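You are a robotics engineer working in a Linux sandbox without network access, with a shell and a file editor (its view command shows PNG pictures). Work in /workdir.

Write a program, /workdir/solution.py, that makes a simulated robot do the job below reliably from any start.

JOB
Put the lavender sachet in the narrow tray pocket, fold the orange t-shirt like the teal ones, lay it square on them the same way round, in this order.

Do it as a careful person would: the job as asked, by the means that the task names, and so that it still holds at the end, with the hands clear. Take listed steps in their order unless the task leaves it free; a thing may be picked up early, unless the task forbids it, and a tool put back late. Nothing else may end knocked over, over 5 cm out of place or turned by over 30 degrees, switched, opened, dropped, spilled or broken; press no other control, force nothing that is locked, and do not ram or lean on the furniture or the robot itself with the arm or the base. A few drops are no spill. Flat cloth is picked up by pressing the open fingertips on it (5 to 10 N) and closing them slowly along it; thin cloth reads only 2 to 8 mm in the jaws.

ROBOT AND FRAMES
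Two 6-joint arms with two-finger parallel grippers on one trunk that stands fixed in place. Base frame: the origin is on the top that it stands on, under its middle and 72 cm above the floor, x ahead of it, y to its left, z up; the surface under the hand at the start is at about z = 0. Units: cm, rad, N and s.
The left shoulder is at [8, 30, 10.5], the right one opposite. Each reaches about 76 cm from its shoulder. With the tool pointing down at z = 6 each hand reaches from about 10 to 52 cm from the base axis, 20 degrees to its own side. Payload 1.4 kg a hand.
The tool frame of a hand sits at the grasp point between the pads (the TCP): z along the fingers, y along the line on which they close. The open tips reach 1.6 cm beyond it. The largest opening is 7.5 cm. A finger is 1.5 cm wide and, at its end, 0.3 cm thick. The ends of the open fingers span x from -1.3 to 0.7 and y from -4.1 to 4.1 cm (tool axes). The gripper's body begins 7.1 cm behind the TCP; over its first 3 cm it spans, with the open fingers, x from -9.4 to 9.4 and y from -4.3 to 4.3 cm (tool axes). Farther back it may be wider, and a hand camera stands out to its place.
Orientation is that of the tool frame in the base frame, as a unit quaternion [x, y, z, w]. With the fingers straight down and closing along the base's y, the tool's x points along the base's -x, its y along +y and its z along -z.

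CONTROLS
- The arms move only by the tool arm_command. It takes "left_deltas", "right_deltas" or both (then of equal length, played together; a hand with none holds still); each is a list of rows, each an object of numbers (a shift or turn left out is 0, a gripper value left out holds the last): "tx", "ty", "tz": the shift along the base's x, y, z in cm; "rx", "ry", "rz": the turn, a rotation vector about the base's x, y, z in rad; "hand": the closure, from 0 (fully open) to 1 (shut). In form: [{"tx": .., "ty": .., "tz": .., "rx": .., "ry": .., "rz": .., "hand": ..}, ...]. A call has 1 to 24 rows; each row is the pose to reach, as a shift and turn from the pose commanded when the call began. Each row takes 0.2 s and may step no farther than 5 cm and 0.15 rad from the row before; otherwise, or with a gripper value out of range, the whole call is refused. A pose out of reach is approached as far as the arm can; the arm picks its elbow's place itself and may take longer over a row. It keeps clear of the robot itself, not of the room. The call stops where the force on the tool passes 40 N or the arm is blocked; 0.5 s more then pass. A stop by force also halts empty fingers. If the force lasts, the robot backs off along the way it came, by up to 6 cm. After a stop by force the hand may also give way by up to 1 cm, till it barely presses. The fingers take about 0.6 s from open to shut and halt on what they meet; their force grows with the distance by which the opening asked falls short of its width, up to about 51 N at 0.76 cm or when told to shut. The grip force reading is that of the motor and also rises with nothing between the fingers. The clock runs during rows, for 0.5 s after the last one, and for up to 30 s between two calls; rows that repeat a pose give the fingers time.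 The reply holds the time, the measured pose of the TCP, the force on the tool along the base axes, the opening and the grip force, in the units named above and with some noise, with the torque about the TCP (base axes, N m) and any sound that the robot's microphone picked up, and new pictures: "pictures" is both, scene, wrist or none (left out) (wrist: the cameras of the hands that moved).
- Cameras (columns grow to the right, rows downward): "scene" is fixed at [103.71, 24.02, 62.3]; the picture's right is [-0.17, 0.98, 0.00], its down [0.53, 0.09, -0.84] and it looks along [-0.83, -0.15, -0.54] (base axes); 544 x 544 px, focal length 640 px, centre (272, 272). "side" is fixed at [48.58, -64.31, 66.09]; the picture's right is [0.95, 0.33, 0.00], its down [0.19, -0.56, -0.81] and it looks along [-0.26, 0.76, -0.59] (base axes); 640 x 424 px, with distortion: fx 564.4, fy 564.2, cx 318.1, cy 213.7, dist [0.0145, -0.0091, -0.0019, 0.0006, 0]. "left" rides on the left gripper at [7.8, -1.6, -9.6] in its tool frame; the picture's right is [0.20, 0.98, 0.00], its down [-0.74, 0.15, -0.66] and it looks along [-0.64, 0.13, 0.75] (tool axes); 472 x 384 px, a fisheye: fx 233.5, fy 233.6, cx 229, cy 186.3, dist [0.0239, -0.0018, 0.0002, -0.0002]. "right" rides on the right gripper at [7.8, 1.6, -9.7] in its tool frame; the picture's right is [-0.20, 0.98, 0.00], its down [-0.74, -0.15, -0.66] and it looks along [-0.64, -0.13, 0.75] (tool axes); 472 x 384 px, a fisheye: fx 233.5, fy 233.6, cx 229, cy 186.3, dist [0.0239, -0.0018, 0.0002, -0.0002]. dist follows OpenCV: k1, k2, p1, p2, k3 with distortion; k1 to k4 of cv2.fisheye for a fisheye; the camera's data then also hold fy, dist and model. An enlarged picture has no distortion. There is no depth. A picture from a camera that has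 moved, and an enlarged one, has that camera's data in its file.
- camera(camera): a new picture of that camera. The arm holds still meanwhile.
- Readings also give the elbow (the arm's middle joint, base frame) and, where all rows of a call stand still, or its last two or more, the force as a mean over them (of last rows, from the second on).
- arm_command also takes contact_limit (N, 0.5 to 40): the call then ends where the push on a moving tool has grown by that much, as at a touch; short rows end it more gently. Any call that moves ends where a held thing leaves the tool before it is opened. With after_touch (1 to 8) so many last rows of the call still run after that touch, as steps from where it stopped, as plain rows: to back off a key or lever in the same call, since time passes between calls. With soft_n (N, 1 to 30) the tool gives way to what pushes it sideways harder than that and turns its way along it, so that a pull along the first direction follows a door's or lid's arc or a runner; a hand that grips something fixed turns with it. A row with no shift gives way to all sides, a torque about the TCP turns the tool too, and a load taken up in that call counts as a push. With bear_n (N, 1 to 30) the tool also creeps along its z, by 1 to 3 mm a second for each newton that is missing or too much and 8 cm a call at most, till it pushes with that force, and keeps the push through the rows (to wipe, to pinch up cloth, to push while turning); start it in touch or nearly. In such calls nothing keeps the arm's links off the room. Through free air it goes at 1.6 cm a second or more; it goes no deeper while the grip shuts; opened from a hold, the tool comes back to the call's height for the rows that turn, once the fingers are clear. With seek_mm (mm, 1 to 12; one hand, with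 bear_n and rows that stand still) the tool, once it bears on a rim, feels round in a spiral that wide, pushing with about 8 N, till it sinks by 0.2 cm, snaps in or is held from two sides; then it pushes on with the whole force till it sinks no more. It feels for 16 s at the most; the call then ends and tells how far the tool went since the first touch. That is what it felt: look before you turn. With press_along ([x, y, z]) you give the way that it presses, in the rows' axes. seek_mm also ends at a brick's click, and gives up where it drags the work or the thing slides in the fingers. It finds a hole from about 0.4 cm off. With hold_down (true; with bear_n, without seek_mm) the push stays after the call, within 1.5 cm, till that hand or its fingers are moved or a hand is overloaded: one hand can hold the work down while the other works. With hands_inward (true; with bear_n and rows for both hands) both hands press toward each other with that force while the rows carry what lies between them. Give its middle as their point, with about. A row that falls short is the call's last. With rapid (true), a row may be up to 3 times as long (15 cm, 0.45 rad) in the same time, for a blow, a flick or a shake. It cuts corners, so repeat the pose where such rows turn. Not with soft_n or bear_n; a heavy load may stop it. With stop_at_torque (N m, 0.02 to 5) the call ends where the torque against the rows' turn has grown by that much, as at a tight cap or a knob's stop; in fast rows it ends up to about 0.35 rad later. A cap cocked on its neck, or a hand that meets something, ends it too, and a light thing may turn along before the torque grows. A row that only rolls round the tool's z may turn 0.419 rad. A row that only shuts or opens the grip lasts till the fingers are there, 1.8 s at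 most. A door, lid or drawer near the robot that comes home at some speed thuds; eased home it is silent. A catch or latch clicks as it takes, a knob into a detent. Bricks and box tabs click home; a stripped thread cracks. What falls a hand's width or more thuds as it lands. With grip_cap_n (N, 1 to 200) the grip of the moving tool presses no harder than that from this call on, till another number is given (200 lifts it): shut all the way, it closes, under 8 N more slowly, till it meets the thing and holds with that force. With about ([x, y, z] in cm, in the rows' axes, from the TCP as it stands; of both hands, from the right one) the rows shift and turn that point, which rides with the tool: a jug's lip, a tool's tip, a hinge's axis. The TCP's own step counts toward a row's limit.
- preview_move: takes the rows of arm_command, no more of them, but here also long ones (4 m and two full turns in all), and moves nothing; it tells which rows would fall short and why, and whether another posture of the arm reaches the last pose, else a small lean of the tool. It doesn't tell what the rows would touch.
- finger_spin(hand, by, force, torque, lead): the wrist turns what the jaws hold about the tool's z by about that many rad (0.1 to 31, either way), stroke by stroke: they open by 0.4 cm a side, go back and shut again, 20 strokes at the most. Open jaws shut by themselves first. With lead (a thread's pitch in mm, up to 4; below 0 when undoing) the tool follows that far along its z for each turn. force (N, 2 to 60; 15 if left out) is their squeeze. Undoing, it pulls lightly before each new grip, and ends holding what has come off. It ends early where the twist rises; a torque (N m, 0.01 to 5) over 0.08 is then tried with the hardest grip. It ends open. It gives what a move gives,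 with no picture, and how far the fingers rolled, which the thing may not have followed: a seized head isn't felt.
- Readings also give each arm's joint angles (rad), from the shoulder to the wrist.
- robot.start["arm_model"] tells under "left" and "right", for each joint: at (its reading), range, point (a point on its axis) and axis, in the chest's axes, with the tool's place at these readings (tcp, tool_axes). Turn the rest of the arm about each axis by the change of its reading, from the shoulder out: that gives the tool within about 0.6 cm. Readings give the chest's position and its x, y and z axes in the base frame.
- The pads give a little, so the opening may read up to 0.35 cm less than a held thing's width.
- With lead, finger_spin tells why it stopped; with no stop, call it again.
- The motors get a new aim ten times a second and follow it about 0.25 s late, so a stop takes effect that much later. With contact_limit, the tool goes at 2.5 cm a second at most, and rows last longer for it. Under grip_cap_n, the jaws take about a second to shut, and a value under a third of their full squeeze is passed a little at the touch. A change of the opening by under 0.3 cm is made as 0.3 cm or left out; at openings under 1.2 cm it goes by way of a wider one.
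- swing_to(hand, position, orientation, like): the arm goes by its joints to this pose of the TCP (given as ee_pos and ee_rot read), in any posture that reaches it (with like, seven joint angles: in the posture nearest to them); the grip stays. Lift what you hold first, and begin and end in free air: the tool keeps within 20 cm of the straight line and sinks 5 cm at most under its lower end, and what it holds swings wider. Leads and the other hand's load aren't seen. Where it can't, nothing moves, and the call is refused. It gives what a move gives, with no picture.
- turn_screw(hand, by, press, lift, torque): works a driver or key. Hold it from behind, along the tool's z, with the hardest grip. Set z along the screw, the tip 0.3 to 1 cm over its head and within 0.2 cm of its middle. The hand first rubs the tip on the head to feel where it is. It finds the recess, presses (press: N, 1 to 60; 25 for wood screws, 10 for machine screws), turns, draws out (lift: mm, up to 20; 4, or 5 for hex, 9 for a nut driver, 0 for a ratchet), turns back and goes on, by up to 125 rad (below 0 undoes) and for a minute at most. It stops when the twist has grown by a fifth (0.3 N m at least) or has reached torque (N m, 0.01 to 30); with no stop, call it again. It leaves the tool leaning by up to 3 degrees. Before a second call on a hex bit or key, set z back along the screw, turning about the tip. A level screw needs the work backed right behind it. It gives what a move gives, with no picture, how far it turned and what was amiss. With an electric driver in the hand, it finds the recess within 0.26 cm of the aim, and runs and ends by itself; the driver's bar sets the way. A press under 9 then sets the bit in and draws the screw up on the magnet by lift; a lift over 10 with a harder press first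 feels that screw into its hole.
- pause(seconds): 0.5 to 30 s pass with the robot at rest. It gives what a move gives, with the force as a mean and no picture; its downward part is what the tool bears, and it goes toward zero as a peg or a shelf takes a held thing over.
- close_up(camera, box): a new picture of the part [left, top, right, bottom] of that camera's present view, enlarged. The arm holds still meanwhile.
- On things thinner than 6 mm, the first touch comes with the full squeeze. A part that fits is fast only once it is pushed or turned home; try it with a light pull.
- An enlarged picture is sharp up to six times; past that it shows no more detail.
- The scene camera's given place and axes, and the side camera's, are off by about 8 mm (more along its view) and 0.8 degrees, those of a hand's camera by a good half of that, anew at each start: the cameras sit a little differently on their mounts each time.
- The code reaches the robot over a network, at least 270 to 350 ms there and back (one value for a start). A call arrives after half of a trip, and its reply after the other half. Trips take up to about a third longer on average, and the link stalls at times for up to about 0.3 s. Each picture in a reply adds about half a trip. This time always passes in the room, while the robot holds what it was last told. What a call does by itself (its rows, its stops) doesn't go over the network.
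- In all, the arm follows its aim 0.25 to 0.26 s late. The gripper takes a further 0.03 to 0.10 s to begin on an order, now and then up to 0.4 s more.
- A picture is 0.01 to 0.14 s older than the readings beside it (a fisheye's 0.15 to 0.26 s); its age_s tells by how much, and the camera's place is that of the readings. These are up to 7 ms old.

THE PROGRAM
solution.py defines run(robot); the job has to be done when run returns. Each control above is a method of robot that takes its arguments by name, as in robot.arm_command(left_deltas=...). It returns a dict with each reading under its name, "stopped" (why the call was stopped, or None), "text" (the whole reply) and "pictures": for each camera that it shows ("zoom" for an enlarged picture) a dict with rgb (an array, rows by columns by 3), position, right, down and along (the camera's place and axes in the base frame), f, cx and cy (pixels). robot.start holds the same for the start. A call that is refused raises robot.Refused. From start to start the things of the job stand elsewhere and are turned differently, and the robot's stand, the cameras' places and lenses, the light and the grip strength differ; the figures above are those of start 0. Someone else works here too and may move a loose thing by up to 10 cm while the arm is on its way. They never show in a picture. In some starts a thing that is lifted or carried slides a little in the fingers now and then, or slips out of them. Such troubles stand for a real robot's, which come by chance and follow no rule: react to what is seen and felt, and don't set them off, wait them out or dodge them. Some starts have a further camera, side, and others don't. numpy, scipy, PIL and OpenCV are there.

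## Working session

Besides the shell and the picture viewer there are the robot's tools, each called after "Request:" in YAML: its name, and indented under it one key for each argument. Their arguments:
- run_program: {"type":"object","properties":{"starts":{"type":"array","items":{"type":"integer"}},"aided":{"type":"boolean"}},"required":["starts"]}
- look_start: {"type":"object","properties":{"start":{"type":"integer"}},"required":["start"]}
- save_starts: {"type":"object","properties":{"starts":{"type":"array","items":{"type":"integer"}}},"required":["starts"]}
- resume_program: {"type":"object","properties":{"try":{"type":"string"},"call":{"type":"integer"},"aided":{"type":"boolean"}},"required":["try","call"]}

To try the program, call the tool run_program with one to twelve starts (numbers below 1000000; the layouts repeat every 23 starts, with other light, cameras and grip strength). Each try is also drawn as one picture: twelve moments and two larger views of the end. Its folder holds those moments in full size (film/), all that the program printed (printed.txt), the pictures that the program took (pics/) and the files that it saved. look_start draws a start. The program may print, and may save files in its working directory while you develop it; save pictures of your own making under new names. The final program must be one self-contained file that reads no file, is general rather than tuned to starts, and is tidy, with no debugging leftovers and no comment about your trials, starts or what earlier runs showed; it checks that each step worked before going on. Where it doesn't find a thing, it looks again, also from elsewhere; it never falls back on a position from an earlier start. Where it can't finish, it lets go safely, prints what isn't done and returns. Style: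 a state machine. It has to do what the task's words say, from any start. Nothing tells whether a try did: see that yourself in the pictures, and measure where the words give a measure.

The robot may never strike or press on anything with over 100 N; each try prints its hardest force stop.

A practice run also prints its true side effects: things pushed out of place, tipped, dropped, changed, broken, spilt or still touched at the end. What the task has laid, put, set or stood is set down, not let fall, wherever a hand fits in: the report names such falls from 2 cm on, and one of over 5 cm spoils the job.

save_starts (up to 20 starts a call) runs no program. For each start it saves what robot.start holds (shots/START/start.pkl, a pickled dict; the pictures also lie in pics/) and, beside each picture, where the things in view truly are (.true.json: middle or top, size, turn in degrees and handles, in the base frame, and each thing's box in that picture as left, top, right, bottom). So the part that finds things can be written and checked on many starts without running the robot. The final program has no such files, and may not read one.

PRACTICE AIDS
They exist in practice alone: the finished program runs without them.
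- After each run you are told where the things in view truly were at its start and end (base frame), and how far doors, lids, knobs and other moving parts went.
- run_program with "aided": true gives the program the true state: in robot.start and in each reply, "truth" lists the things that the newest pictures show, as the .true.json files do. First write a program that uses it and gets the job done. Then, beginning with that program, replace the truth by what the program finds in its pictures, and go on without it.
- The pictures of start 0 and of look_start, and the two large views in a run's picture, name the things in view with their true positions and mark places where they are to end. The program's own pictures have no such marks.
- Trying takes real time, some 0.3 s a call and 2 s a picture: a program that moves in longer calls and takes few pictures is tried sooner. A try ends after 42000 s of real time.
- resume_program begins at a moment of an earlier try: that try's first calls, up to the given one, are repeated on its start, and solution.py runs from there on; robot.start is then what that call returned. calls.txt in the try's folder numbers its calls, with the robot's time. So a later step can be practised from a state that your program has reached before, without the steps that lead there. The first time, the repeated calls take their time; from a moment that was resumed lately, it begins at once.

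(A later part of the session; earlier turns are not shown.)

View /tmp/m.png

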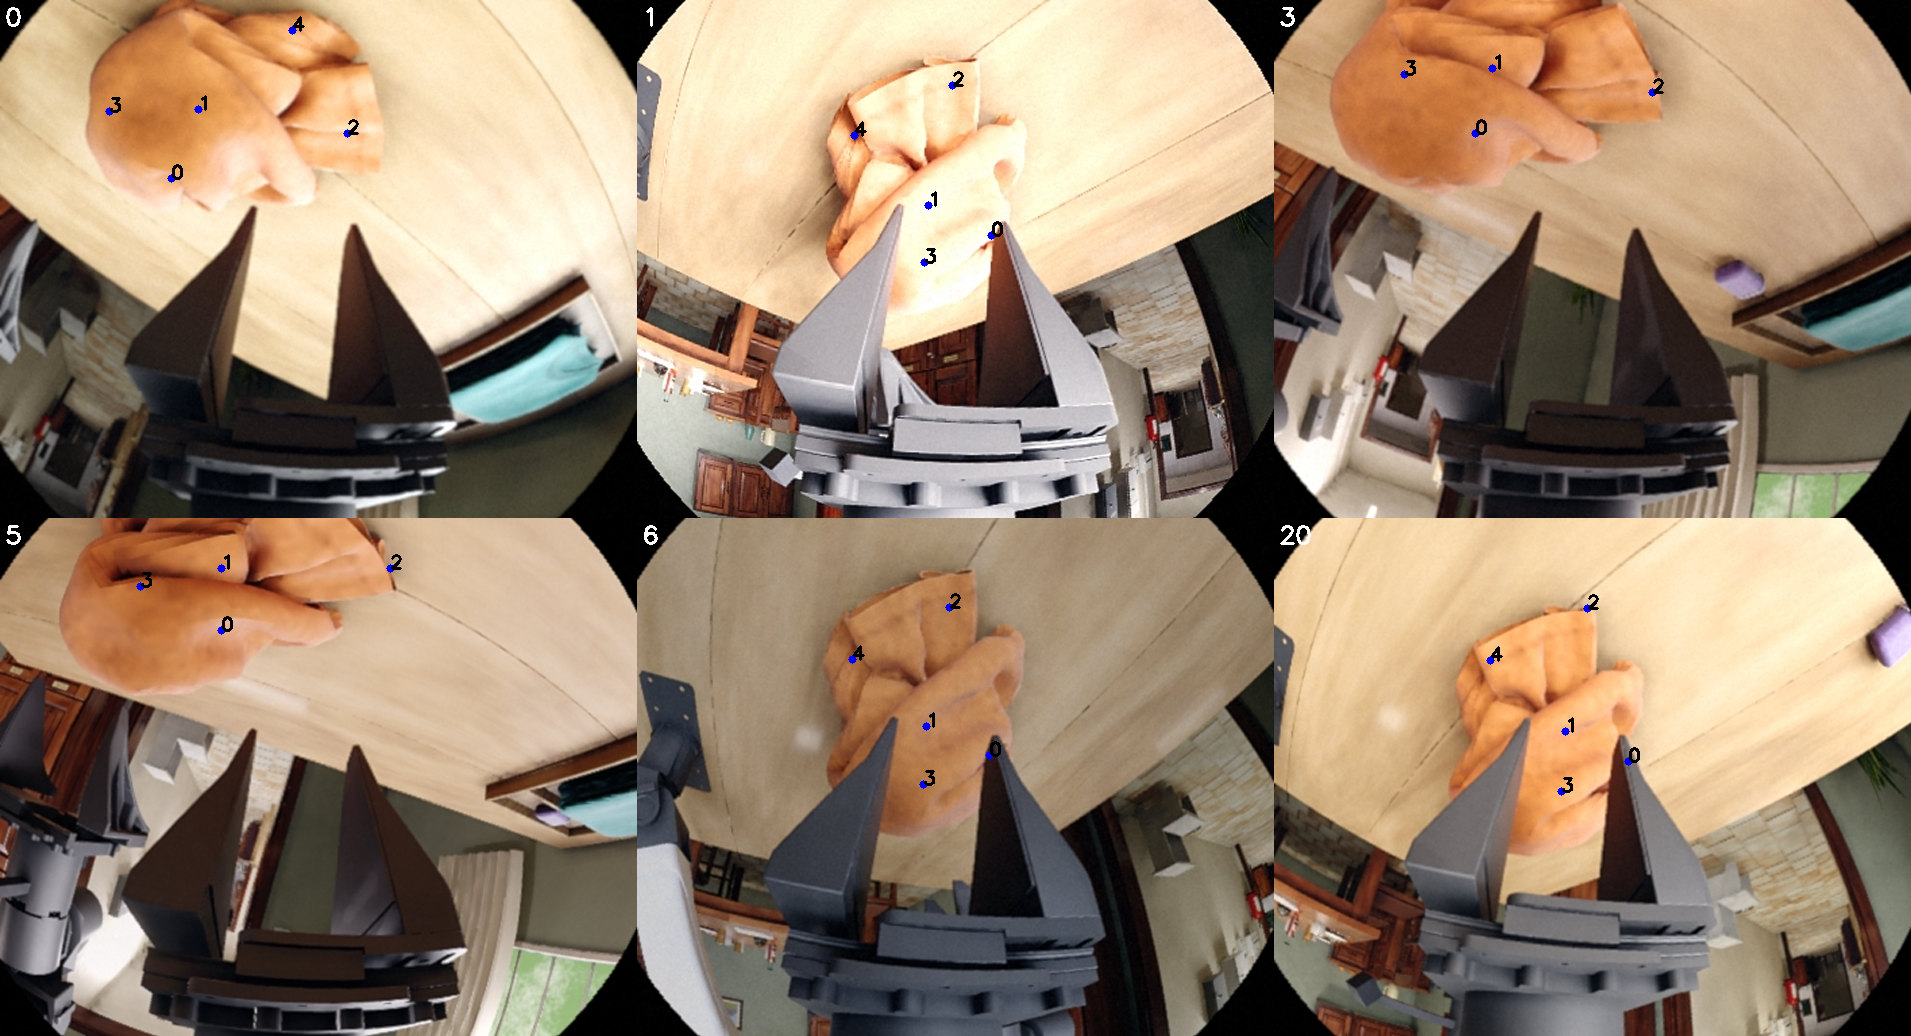

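```bash
cd /workdir; ls; ls dev runs | head -120
```

```text
dev
mont.py
pics
runs
sheet.py
shots
solution.py
start0
t_top.py
dev:
cam.py
e008.py
e009.py
e010.py
lib0.py
lib1.py
mock0.py

runs:
003_start0
004_start0
005_start1
005_start12
005_start3
005_start4
006_start0
006_start1
006_start10
006_start11
006_start12
006_start14
006_start20
006_start3
006_start4
006_start5
006_start6
006_start8
007_start0
007_start23
008_start0
008_start15
008_start8
009_start11
009_start21
009_start7
010_start0
010_start1
010_start10
010_start11
010_start12
010_start14
010_start20
010_start3
010_start4
010_start5
010_start6
010_start8
```

```bash
cd /workdir; cat dev/lib1.py; cat dev/e010.py; cat dev/mock0.py; cat /tmp/t.py
```

```text
import math, time, json, os
import numpy as np, cv2
from scipy.spatial.transform import Rotation as Rot

BASE = {'left': np.array([6.0, 30.0]), 'right': np.array([6.0, -30.0])}
HANDS = ('left', 'right'); SIDE = {'left': 1.0, 'right': -1.0}
UPPER, FORE, BEND, WRIST, TOOL_Z, TOOL_X = 26.4, 25.22, 0.2402, 7.4, 16.63, 4.41
DOWN = np.diag([-1.0, 1.0, -1.0])
_log = None
def log(*a):
    global _log
    if _log is None: _log = open('log.txt', 'w')
    print(*a, file=_log, flush=True)
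def start_no(): return int(os.getcwd().split('start')[-1].split('_')[0])
def wrap(a): return (a + math.pi) % (2 * math.pi) - math.pi
def unit(v): v = np.asarray(v, float); return v / (np.linalg.norm(v) + 1e-9)
def angle(v): return math.atan2(v[1], v[0])
def azimuth(h, p): return angle(np.asarray(p[:2]) - BASE[h])
def turn(v): return cv2.Rodrigues(np.asarray(v, float))[0]
def turn_between(A, B): return Rot.from_matrix(B @ A.T).as_rotvec()
def lean(R, az, t): return turn([t * math.sin(az), -t * math.cos(az), 0.0]) @ R
def tool(yaw, t=0.0, az=None): return lean(turn([0, 0, yaw]) @ DOWN, yaw if az is None else az, t)

def joints(hand, p, R):
    w = p - TOOL_Z * R[:, 2] - TOOL_X * R[:, 0]
    dx, dy = w[0] - BASE[hand][0], w[1] - BASE[hand][1]
    yaw = math.atan2(dy, dx); c, s = math.cos(yaw), math.sin(yaw)
    z = R[:, 2]
    side = math.asin(max(-1, min(1, c * z[1] - s * z[0])))
    pitch = math.atan2(c * z[0] + s * z[1], z[2])
    if pitch < -1.0: pitch += 2 * math.pi
    r = math.hypot(dx, dy) - WRIST * math.sin(pitch) - 2.0
    h = w[2] - WRIST * math.cos(pitch) - 10.5
    k = (r * r + h * h - UPPER ** 2 - FORE ** 2) / (2 * UPPER * FORE)
    if abs(k) > 1: return None
    e = math.acos(k)
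    sh = math.atan2(r, h) - math.atan2(FORE * math.sin(e), UPPER + FORE * math.cos(e))
    x0 = np.array([math.cos(pitch) * c, math.cos(pitch) * s, -math.sin(pitch)])
    roll = math.atan2(-(x0 @ R[:, 1]), x0 @ R[:, 0])
    return yaw, sh, e, pitch - sh - e - BEND, side, roll

def in_reach(hand, p, R):
    q = joints(hand, p, R)
    return q is not None and abs(q[0]) < 2.4 and -1.4 < q[1] < 2.0 and 0.3 < q[2] < 2.7 and abs(q[3]) < 1.47 and abs(q[4]) < 1.45 and abs(q[5]) < 2.0

def reachable(hand, p, R):
    az = azimuth(hand, p)
    for t in np.arange(0, 2.2, 0.025):
        Q = lean(R, az, t)
        if in_reach(hand, p, Q): return Q
    return None

def clear_of_base(hand, p, R):
    r = np.linalg.norm(p[:2] - BASE[hand]); q = joints(hand, p, R)
    return q is not None and (r >= 16.5 or (r >= 12.8 and 0.35 <= -SIDE[hand] * q[5] <= 0.95))

def grasp_turn(hand, xy, closing, z=1.0):
    """Level-tipped tool pose that closes as nearly along `closing` (angle) as the arm allows."""
    p = np.array([xy[0], xy[1], z]); best = None
    for dev in np.arange(-1.5, 1.51, 0.1):
        for flip in (-1, 1):
            yaw = closing + dev + flip * math.pi / 2
            for t in (0, 0.1, 0.2, 0.3, 0.4, 0.5, 0.6, 0.7):
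                cost = abs(dev) + 0.8 * t + 0.1 * abs(wrap(yaw - azimuth(hand, p)))
                if best and cost >= best[0]: break
                R = tool(yaw, t)
                if in_reach(hand, p, R) and in_reach(hand, p + [0, 0, 3], R) and clear_of_base(hand, p, R) and abs(joints(hand, p, R)[5]) < 1.8:
                    best = (cost, R, yaw, t)
    return best and best[1:]

class Trouble(Exception): pass

class Arms:
    def __init__(s, robot):
        s.robot = robot; s.last = dict(robot.start); s.truths = []
        s.cmd = {h: s.pose(h) for h in HANDS}; s.grip = {h: 0.0 for h in HANDS}
    def pose(s, h): return np.array(s.last[h + '_ee_pos'], float), Rot.from_quat(s.last[h + '_ee_rot']).as_matrix()
    def send(s, rows, **kw):
        args = {}
        for h, rs in rows.items():
            p0, R0 = s.cmd[h]
            args[h + '_deltas'] = [dict(zip(('tx', 'ty', 'tz', 'rx', 'ry', 'rz', 'hand'), map(float, (*(p - p0), *turn_between(R0, R), g)))) for p, R, g in rs]
        t = time.time(); r = s.robot.arm_command(**args, **kw); s.last.update(r)
        off = r['stopped'] or 'out of reach' in r['text']
        for h, rs in rows.items():
            s.grip[h] = rs[-1][2]; s.cmd[h] = s.pose(h) if off else rs[-1][:2]
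        msg = ' '.join(f"{h[0]} cmd{np.round(rs[-1][0],1)} at{r[h+'_ee_pos']} Fz{r[h+'_force'][2]} w{r[h+'_grip_width']}" for h, rs in rows.items())
        extra = [l for l in r['text'].split('\n') if not l.startswith(('time_s','left_','right_','chest','left joints allow','right joints allow'))]
        log(f"[{r['time_s']:.1f} real {time.time()-t:.0f}] {msg} {extra or ''}")
        r['short'] = bool(off)
        return r
    def rows(s, keys, step=4.8):
        rows = {h: [] for h in keys}; cur = {h: (*s.cmd[h], s.grip[h]) for h in keys}
        for k in range(len(next(iter(keys.values())))):
            n = 1; seg = {}
            for h in keys:
                p, R, g, m = keys[h][k]
                p = cur[h][0] if p is None else np.asarray(p, float)
                R = reachable(h, p, cur[h][1] if R is None else R)
                if R is None: raise Trouble(f'{h} cannot reach {p}')
                seg[h] = (p - cur[h][0], turn_between(cur[h][1], R), (cur[h][2] if g is None else g) - cur[h][2])
                n = max(n, m or 1, math.ceil(np.linalg.norm(seg[h][0]) / step), math.ceil(np.linalg.norm(seg[h][1]) / 0.145))
            for n in range(n, n + 40):
                part = {h: [] for h in keys}; ok = True
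                for h in keys:
                    prev = cur[h][1]
                    for i in range(1, n + 1):
                        p = cur[h][0] + seg[h][0] * i / n; R = turn(seg[h][1] * i / n) @ cur[h][1]
                        Q = reachable(h, p, R); R = R if Q is None else Q
                        ok &= np.linalg.norm(turn_between(prev, R)) < 0.149; prev = R
                        part[h].append((p, R, min(1, max(0, cur[h][2] + seg[h][2] * i / n))))
                if ok: break
            else: raise Trouble('no smooth way')
            for h in keys: rows[h] += part[h]; cur[h] = part[h][-1]
        return rows
    def run(s, keys, step=4.8, pictures=None, **kw):
        rows = s.rows(keys, step); total = len(next(iter(rows.values())))
        for i in range(0, total, 24):
            k2 = dict(kw)
            if pictures and i + 24 >= total: k2['pictures'] = pictures
            r = s.send({h: rows[h][i:i + 24] for h in rows}, **k2)
            if r['short']: break
        return r
    def shirt(s, tag=''):
        t = [t for t in s.last['truth'] if 'orange' in t['name']][0]
        log('TRUTH', tag, s.last['time_s'], json.dumps(t)); return t

def K(p=None, R=None, g=None, n=None): return (p, R, g, n)
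def jaw(opening): return 1 - opening / 7.5
def P(xy, z): return np.array([xy[0], xy[1], z], float)
def heading(a): return np.array([math.cos(a), math.sin(a)])

def pinch(A, spec, opening=4.0, z=0.7, top=9, pictures=None, tip=0.0):
    """spec: hand -> (middle of the open jaws, closing angle, shift while closing)"""
    keys = {}; out = {}
    for h, (xy, closing, shift) in spec.items():
        g = grasp_turn(h, xy, closing)
        if g is None: raise Trouble(f'no grasp {h} {xy}')
        R, yaw, t = g
        if tip: R = reachable(h, P(xy, z), lean(R, closing, tip))
        out[h] = (np.array(xy[:2]) + shift, R, yaw)
        log('pinch', h, np.round(xy, 1), 'closing', round(math.degrees(closing)), 'yaw', round(math.degrees(yaw)), 'lean', t, 'shift', np.round(shift, 1))
        keys[h] = [K(P(xy, top), R, jaw(opening))]
    A.run(keys, pictures='wrist')
    for attempt in range(2):
        ks = {h: [K(P(spec[h][0], z + 2.8), R, jaw(opening)), K(P(spec[h][0], z + 0.2), R, n=3), K(P(spec[h][0], z + 0.1), R), K(P(xy, z - 0.2 - 0.4 * attempt), R, 1, 5), K(P(xy, z), R, n=2)] for h, (xy, R, yaw) in out.items()
              if attempt == 0 or A.last[h + '_grip_width'] < 0.08}
        if not ks: break
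        if attempt:
            log('EMPTY', list(ks))
            for h in ks: ks[h].insert(0, K(P(spec[h][0], z + 3), None, jaw(opening), 4))
        A.run(ks, pictures=pictures)
    return out

def run(robot):
    try: job(robot)
    except Trouble as e: log('TROUBLE', e); print('trouble', e)

def job(robot):
    A = Arms(robot); n = start_no()
    order = [0, 1, 3, 4, 5, 6, 8, 10, 11, 12, 14, 20]; v = order.index(n)
    half, grab = (('hem', 'fold'), ('collar', 'fold'), ('collar', 'open'), ('collar', 'side'))[v % 4]
    sides = ('hemfirst', 'sleevesfirst', 'twohand')[v % 3]; anchored = (v // 2) % 2; f = 9.5
    log('variant', half, grab, sides, 'anchored', anchored)
    T = robot.start['truth']; get = lambda name, T=T: [t for t in T if t['name'] == name][0]
    tray = get('laundry tray'); po = get('narrow tray pocket')
    pile = max((t for t in T if 'teal' in t['name']), key=lambda t: t['centre'][2])
    yc = float(np.clip(tray['centre'][1] - 12 - 23.5, -17, 3)); Z = np.zeros(2)
    def both(x, w, z, R=None, **k): return {h: K([x, yc + SIDE[h] * w / 2, z], tool(azimuth(h, [x, yc + SIDE[h] * w / 2])) if R is None else R[h], **k) for h in HANDS}
    def go(*ks, **kw):
        r = A.run({h: [k[h] for k in ks] for h in ks[0]}, **kw)
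        if r['stopped']: raise Trouble(r['stopped'])
        return r
    L_ = lambda *a, **k: {'left': K(*a, **k)}
    def zoom(tag):
        s = A.shirt(tag); p = A.last['pictures']['scene']
        c = np.array(s['corners'] + s['own_corners']) - p['position']; zz = c @ p['along']
        u = p['cx'] + p['f'] * (c @ p['right']) / zz; w = p['cy'] + p['f'] * (c @ p['down']) / zz
        robot.close_up(camera='scene', box=[int(max(0, u.min() - 35)), int(max(0, w.min() - 35)), int(min(543, u.max() + 35)), int(min(543, w.max() + 35))])
        return s
    def park(h): p = [27, yc + SIDE[h] * 21, 22]; return K(p, tool(azimuth(h, p) * 0.3))
    def let_go(hands, tag, on=None, parked=True):
        ps = {h: A.cmd[h][0] for h in hands}; on = {h: P(on[h] if on else Z, 0) for h in hands}
        ks = [{h: K(ps[h] + 0.8 * on[h] + [0, 0, 0.1], None, jaw(2.8), 2) for h in hands}, {h: K(ps[h] + 1.2 * on[h] + [0, 0, 0.4], None, None, 2) for h in hands}, {h: K(ps[h] + 2 * on[h] + [0, 0, 7], None, None, 2) for h in hands}]
        if parked: ks.append({h: park(h) for h in hands})
        go(*ks, pictures='both' if parked else None)
        return zoom(tag) if parked else A.shirt(tag)
    # sachet
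    sa = get('lavender sachet'); xy = sa['centre'][:2]
    go(L_(P(xy, 10), tool(math.radians(sa['yaw']) - math.pi), 0), pictures='both')
    sa = get('lavender sachet', A.last['truth']); xy = sa['centre'][:2]
    go(L_(P(xy, 7), tool(math.radians(sa['yaw']) - math.pi)), L_(P(xy, 2.4), n=3), L_(n=1)); go(L_(g=1), grip_cap_n=12)
    R2 = tool(math.radians(po['yaw']) - math.pi)
    go(L_(P(xy, 8)), L_(P(po['top'], 7.5), R2), L_(P(po['top'], 6), n=2), L_(P(po['top'], 2.9), n=4), L_(n=1))
    go(L_(g=jaw(4.9)), L_(P(po['top'], 10), n=3), {'left': park('left')}, grip_cap_n=200, pictures='scene')
    # sleeves
    s = A.shirt('start'); c = np.array(s['centre']); oc = np.array(s['own_corners'])
    d = unit(c[:2] - oc[2, :2])
    g = pinch(A, {'left': (oc[2, :2] + 1.6 * d, angle(d) + (math.pi / 2 if v % 2 else 0), Z)}, top=13)
    go(L_(P(g['left'][0], 6), n=2), L_([32, yc + 10, 18], tool(-0.6)), L_([33, yc + 15, 30], tool(-0.5)), pictures='scene')
    s = zoom('one'); c = np.array(s['centre']); oc = np.array(s['own_corners']); d = unit(c[:2] - oc[3, :2])
    g = pinch(A, {'right': (oc[3, :2] + 1.5 * d, angle(d) + (math.pi / 2 if v % 2 else 0), Z)})
    go({'left': K(n=2), 'right': K(P(g['right'][0], 6))}, both(28, 34, 32), both(24, 42, 40), pictures='scene'); A.shirt('hang')
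    go(both(30, 42, 29), both(43, 42, 14), both(56, 42, 3.5))
    s = let_go(HANDS, 'spread')
    # hem
    oc = np.array(s['own_corners']); hem = {'left': oc[1, :2], 'right': oc[0, :2]}
    a = unit(hem['left'] - hem['right']); u = np.array([a[1], -a[0]])
    g = pinch(A, {h: (hem[h] + 1.3 * u - SIDE[h] * 1.3 * a, angle(a) - SIDE[h] * 0.4, Z) for h in HANDS})
    w = 28.0; xh = max(15.5, 6 + math.sqrt(max(0, 13.5 ** 2 - (yc - w / 2 + 30) ** 2)))
    Rend = {h: grasp_turn(h, [xh, yc + SIDE[h] * w / 2], math.pi / 2 - SIDE[h] * 0.2, 3)[0] for h in HANDS}
    go({h: K(P(g[h][0] + 2 * u, 7), n=2) for h in HANDS}, both(42, w, 30), both(56, w, 50), both(58, w, 50, n=2), pictures='scene'); A.shirt('hemhang')
    go(both(xh + 38, w, 41), both(xh + 18, w, 19), both(xh + 6, w, 7, Rend), both(xh, w, 3.0, Rend))
    def flap(spec, ends, endz=3.0, back=0.3):
        ks = []
        for k in range(1, 7):
            t = k * math.pi / 6
            ks.append({h: K(P(spec[h] + (ends[h] - spec[h]) * (1 - math.cos(t)) / 2, 1.8 + (endz - 1.8) * k / 6 + 0.36 * np.linalg.norm(ends[h] - spec[h]) * math.sin(t)), lean(A.cmd[h][1], angle(spec[h] - ends[h]), back * k / 6)) for h in spec})
        go(*ks, step=3.0)
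        return {h: unit(ends[h] - spec[h]) for h in spec}
    if sides == 'hemfirst':
        A.shirt('laid'); st = {h: A.cmd[h][0][:2] for h in HANDS}; dd = w / 2 - f
        for h in HANDS:
            on = flap({h: st[h]}, {h: st[h] - [0, SIDE[h] * (2 * dd - 0.5)]}, back=0.15)
            s = let_go([h], 'hemfold' + h, on)
        mid = np.array([xh, yc]); u = unit(np.array(s['neck'][:2]) - mid); a = np.array([-u[1], u[0]])
    else:
        s = let_go(HANDS, 'flat'); oc = np.array(s['own_corners']); mid = (oc[0, :2] + oc[1, :2]) / 2
        u = unit(np.array(s['neck'][:2]) - mid); a = np.array([-u[1], u[0]])
    def edge_grasp(p, sg):
        inw = -sg * a
        return (p + 0.6 * inw, angle(inw), 2.0 * inw) if anchored else (p + 1.2 * inw, angle(inw), Z)
    def mirrored(p, sg): return p - 2 * ((p - mid) @ a - sg * f) * a
    def held(p, sg): return p - sg * a * (2.6 if anchored else 2.2)
    oc = np.array(s['own_corners']); tip = {'left': oc[2, :2] - 1.0 * u, 'right': oc[3, :2] - 1.0 * u}; hem = {'left': oc[1, :2] + 1.5 * u, 'right': oc[0, :2] + 1.5 * u}
    if sides == 'twohand':
        for h, o in (HANDS, HANDS[::-1]):
            sg = SIDE[h]; oc = np.array(s['own_corners']); pts = {h: oc[2 if sg > 0 else 3, :2] - 1.0 * u, o: oc[1 if sg > 0 else 0, :2] + 1.5 * u}
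            g = pinch(A, {k: edge_grasp(p, sg) for k, p in pts.items()})
            on = flap({k: g[k][0] for k in pts}, {k: mirrored(held(pts[k], sg), sg) for k in pts}, 3.2)
            s = let_go(HANDS, 'side' + h, on)
    else:
        todo = [h for h in HANDS if SIDE[h] * ((tip[h] - mid) @ a) > f + 3]
        if todo:
            g = pinch(A, {h: edge_grasp(tip[h], SIDE[h]) for h in todo})
            for h in todo:
                on = flap({h: g[h][0]}, {h: mirrored(held(tip[h], SIDE[h]), SIDE[h])}, 3.3)
                s = let_go([h], 'sleeve' + h, on)
        if sides == 'sleevesfirst':
            oc = np.array(s['own_corners']); hem = {'left': oc[1, :2] + 1.5 * u, 'right': oc[0, :2] + 1.5 * u}
            todo = [h for h in HANDS if SIDE[h] * ((hem[h] - mid) @ a) > f + 1]
            if todo:
                g = pinch(A, {h: edge_grasp(hem[h], SIDE[h]) for h in todo})
                for h in todo:
                    on = flap({h: g[h][0]}, {h: mirrored(held(hem[h], SIDE[h]), SIDE[h])}, back=0.15)
                    s = let_go([h], 'hemfold' + h, on)
    # half fold
    q = np.array(s['corners'])[:, :2]; al = (q - mid) @ u; lo = np.sort(al)[:2].mean(); hi = (np.array(s['neck'][:2]) - mid) @ u
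    L = max(hi, np.sort(al)[2:].mean()) - lo; log('strip', lo, hi, L, np.round(al, 1), np.round((q - mid) @ a, 1))
    if half == 'hem': a0, a1 = lo + 1.6, lo + L - 2.2
    else: a0, a1 = lo + L - 3.5, lo + 3.5
    g = pinch(A, {h: (mid + a0 * u + SIDE[h] * (f - 1.3) * a, angle(-SIDE[h] * a), Z) for h in HANDS}, opening=4.5, tip=0.15)
    st = {h: g[h][0] for h in HANDS}; en = {h: st[h] + (a1 - a0) * u for h in HANDS}; ks = []
    for k in range(1, 9):
        t = k * math.pi / 8
        ks.append({h: K(P(st[h] + (en[h] - st[h]) * (1 - math.cos(t)) / 2, 1.8 + 2.5 * k / 8 + 0.38 * abs(a1 - a0) * math.sin(t)), lean(tool(angle(u) - (SIDE[h] * 0.2 if half == 'collar' else 0.0)), angle(-SIDE[h] * a), 0.2) if k > 1 else None) for h in HANDS})
    go(*ks, step=3.5)
    s = let_go(HANDS, 'half')
    # transfer
    q = np.array(s['corners'])[:, :2]; o = np.argsort((q - mid) @ u); near, far = q[o[:2]].mean(0), q[o[2:]].mean(0); u = unit(far - near); Lp = np.linalg.norm(far - near); a = np.array([-u[1], u[0]])
    pu = heading(math.radians(pile['yaw'] - 90)); pa = np.array([-pu[1], pu[0]]); pc = np.array(pile['centre'][:2]); top = pile['foot_top_z'][1]; spin = turn([0, 0, angle(pu) - angle(u)])
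    if grab == 'side':
        o = np.argsort((q - mid) @ a); p = q[o[2:]].mean(0); W = np.linalg.norm(p - q[o[:2]].mean(0)); t = 0.8
        R = tool(angle(u), t, angle(-a)); yt = R[:, 1] * np.sign(-R[2, 1]); low = 1.6 * R[:, 2] + 2.75 * yt
        at = lambda d, z: P(p - d * a, z) - low
        go(L_(at(-2.5, 8), R, jaw(5.5)), pictures='wrist')
        grip = at(2.5, -0.3) + 2.4 * yt
        go(L_(at(-2.5, 2)), L_(at(-2.0, -0.4), n=3), L_(at(2.5, -0.5), n=4), L_(grip, None, 1, 5), L_(grip + [0, 0, 0.2], n=2), pictures='both')
        R2 = spin @ R; p = grip[:2]; inw = -a; way = pa; Lp = W; end = pc + (W / 2 - 1.5) * pa
    else:
        at_near = (half == 'hem') or grab == 'open'
        p = near + 1.5 * u if at_near else far - 1.5 * u; inw = u if at_near else -u
        g = pinch(A, {'left': (p, angle(inw), Z)}, opening=5.5, z=0.6, pictures='both', tip=0.2 if at_near else 0.0)
        R = g['left'][1]; R2 = spin @ tool(g['left'][2]); way = pu if grab == 'fold' else -pu; end = pc + (Lp / 2 - 2.0) * way
    land = pc - Lp / 2 * way
    def wp(d, z, **k):
        while reachable('left', P(land + (d - 0.5) * way, z + 0.5), R2) is None or np.linalg.norm(land + d * way - BASE['left']) < 12 + 0.25 * z: d += 0.5 if d < 11 else -100
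        return L_(P(land + d * way, z), R2, **k)
    go(L_(P(p + inw * 2, 8), R, n=3), L_(P(p + inw * 9, 21), R), L_(P(p + inw * 11, top + Lp + 3), R), wp(4, top + Lp + 3), step=3.5, pictures='scene'); A.shirt('carry')
    go(wp(1, top + Lp + 1, n=3), wp(2, top + Lp - 2), wp(10.5, top + 13), L_(P(end, top + 3.5), R2), step=2.5, pictures='scene')
    ps = A.cmd['left'][0]; back = -A.cmd['left'][1][:, 2]
    go(L_(ps + [0, 0, 0.3], None, jaw(3.5), 3), L_(ps + 0.7 * back, n=2), L_(ps + 8 * back), L_([27, yc + 10, 25], tool(-0.5)), pictures='both')
    s = zoom('end'); log('PILE', json.dumps([t for t in A.last['truth'] if 'teal' in t['name']]))
"""Kinematic stand-in for the robot: checks row limits and reach; shirt truth is scripted."""
import sys,pickle,json,os,numpy as np
from scipy.spatial.transform import Rotation as Rot
class Mock:
    class Refused(Exception): pass
    def __init__(s,n,mod):
        s.start=pickle.load(open(f'/workdir/shots/{n}/start.pkl','rb')); s.start['truth']=json.load(open(f'/workdir/shots/{n}/pics/000_scene.true.json'))['things']
        s.m=mod; s.t=0; s.cmd={h:(np.array(s.start[h+'_ee_pos']),Rot.from_quat(s.start[h+'_ee_rot'])) for h in ('left','right')}
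    def arm_command(s,pictures=None,**k):
        r={'stopped':None,'text':'','pictures':s.start['pictures'],'truth':s.start['truth']}
        for h in s.cmd:
            rows=k.get(h+'_deltas')
            if rows:
                assert len(rows)<=24; n=len(rows); p0,R0=s.cmd[h]; pp,RR=p0,R0
                for i,w in enumerate(rows):
                    p=p0+[w['tx'],w['ty'],w['tz']]; R=Rot.from_rotvec([w['rx'],w['ry'],w['rz']])*R0
                    assert np.linalg.norm(p-pp)<=5 and (R*RR.inv()).magnitude()<=.15
                    if not s.m.in_reach(h,p,R.as_matrix()): print('  reach',h,p.round(1),round(s.t,1))
                    elif p[2]<15 and not s.m.clear_of_base(h,p,R.as_matrix()) and (p[2]<7 or np.linalg.norm(p[:2]-s.m.BASE[h])<13.7): print('  base',h,p.round(1),round(s.t,1))
                    pp,RR=p,R
                s.cmd[h]=(pp,RR)
            r.update({h+'_ee_pos':s.cmd[h][0].round(2).tolist(),h+'_ee_rot':s.cmd[h][1].as_quat(),h+'_force':[0,0,0],h+'_grip_width':.3})
        s.t+=n*.2+.9; r['time_s']=s.t; return r
    def close_up(s,**k): s.t+=.55
import sys,os,time; sys.path[:0]=['/workdir','/workdir/dev']
import solution as S, numpy as np
from mock0 import Mock
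os.chdir('/tmp')
for n in [0,1,3,4,5,6,8,10,11,12,14,20]:
    S.start_no=lambda:n; m=Mock(n,S)
    T=m.start['truth']; yc=float(np.clip([t for t in T if t['name']=='laundry tray'][0]['centre'][1]-35.5,-17,3)); x=max(14.5,5+np.sqrt(max(0,13.5**2-(yc+15.75)**2)))
    def shirt(s,tag=''):
        t=dict([t for t in T if 'orange' in t['name']][0])
        if tag=='one': t.update(own_corners=[[0,0,0]]*3+[[27,yc-3,0]],centre=[35,yc+6,5])
        elif tag=='spread': t.update(own_corners=[[27,yc-15,0],[27,yc+15,0],[50,20,0],[50,-20,0]])
        elif tag!='start':
            L=22 if tag=='half' else 42; x0=x+(20 if tag=='half' and [0,1,3,4,5,6,8,10,11,12,14,20].index(n)%4==0 else 0)
            t.update(own_corners=[[x,yc-15.5,0],[x,yc+15.5,0],[x+32,yc+22,0],[x+32,yc-22,0]],neck=[x+42,yc,0],corners=[[x0,yc-9,0],[x0,yc+9,0],[x0+L,yc+9,0],[x0+L,yc-9,0]])
        return t
    S.Arms.shirt=shirt; t=time.time(); S.run(m); print(n,yc,'sim',round(m.t),'cpu',round(time.time()-t,1))
```

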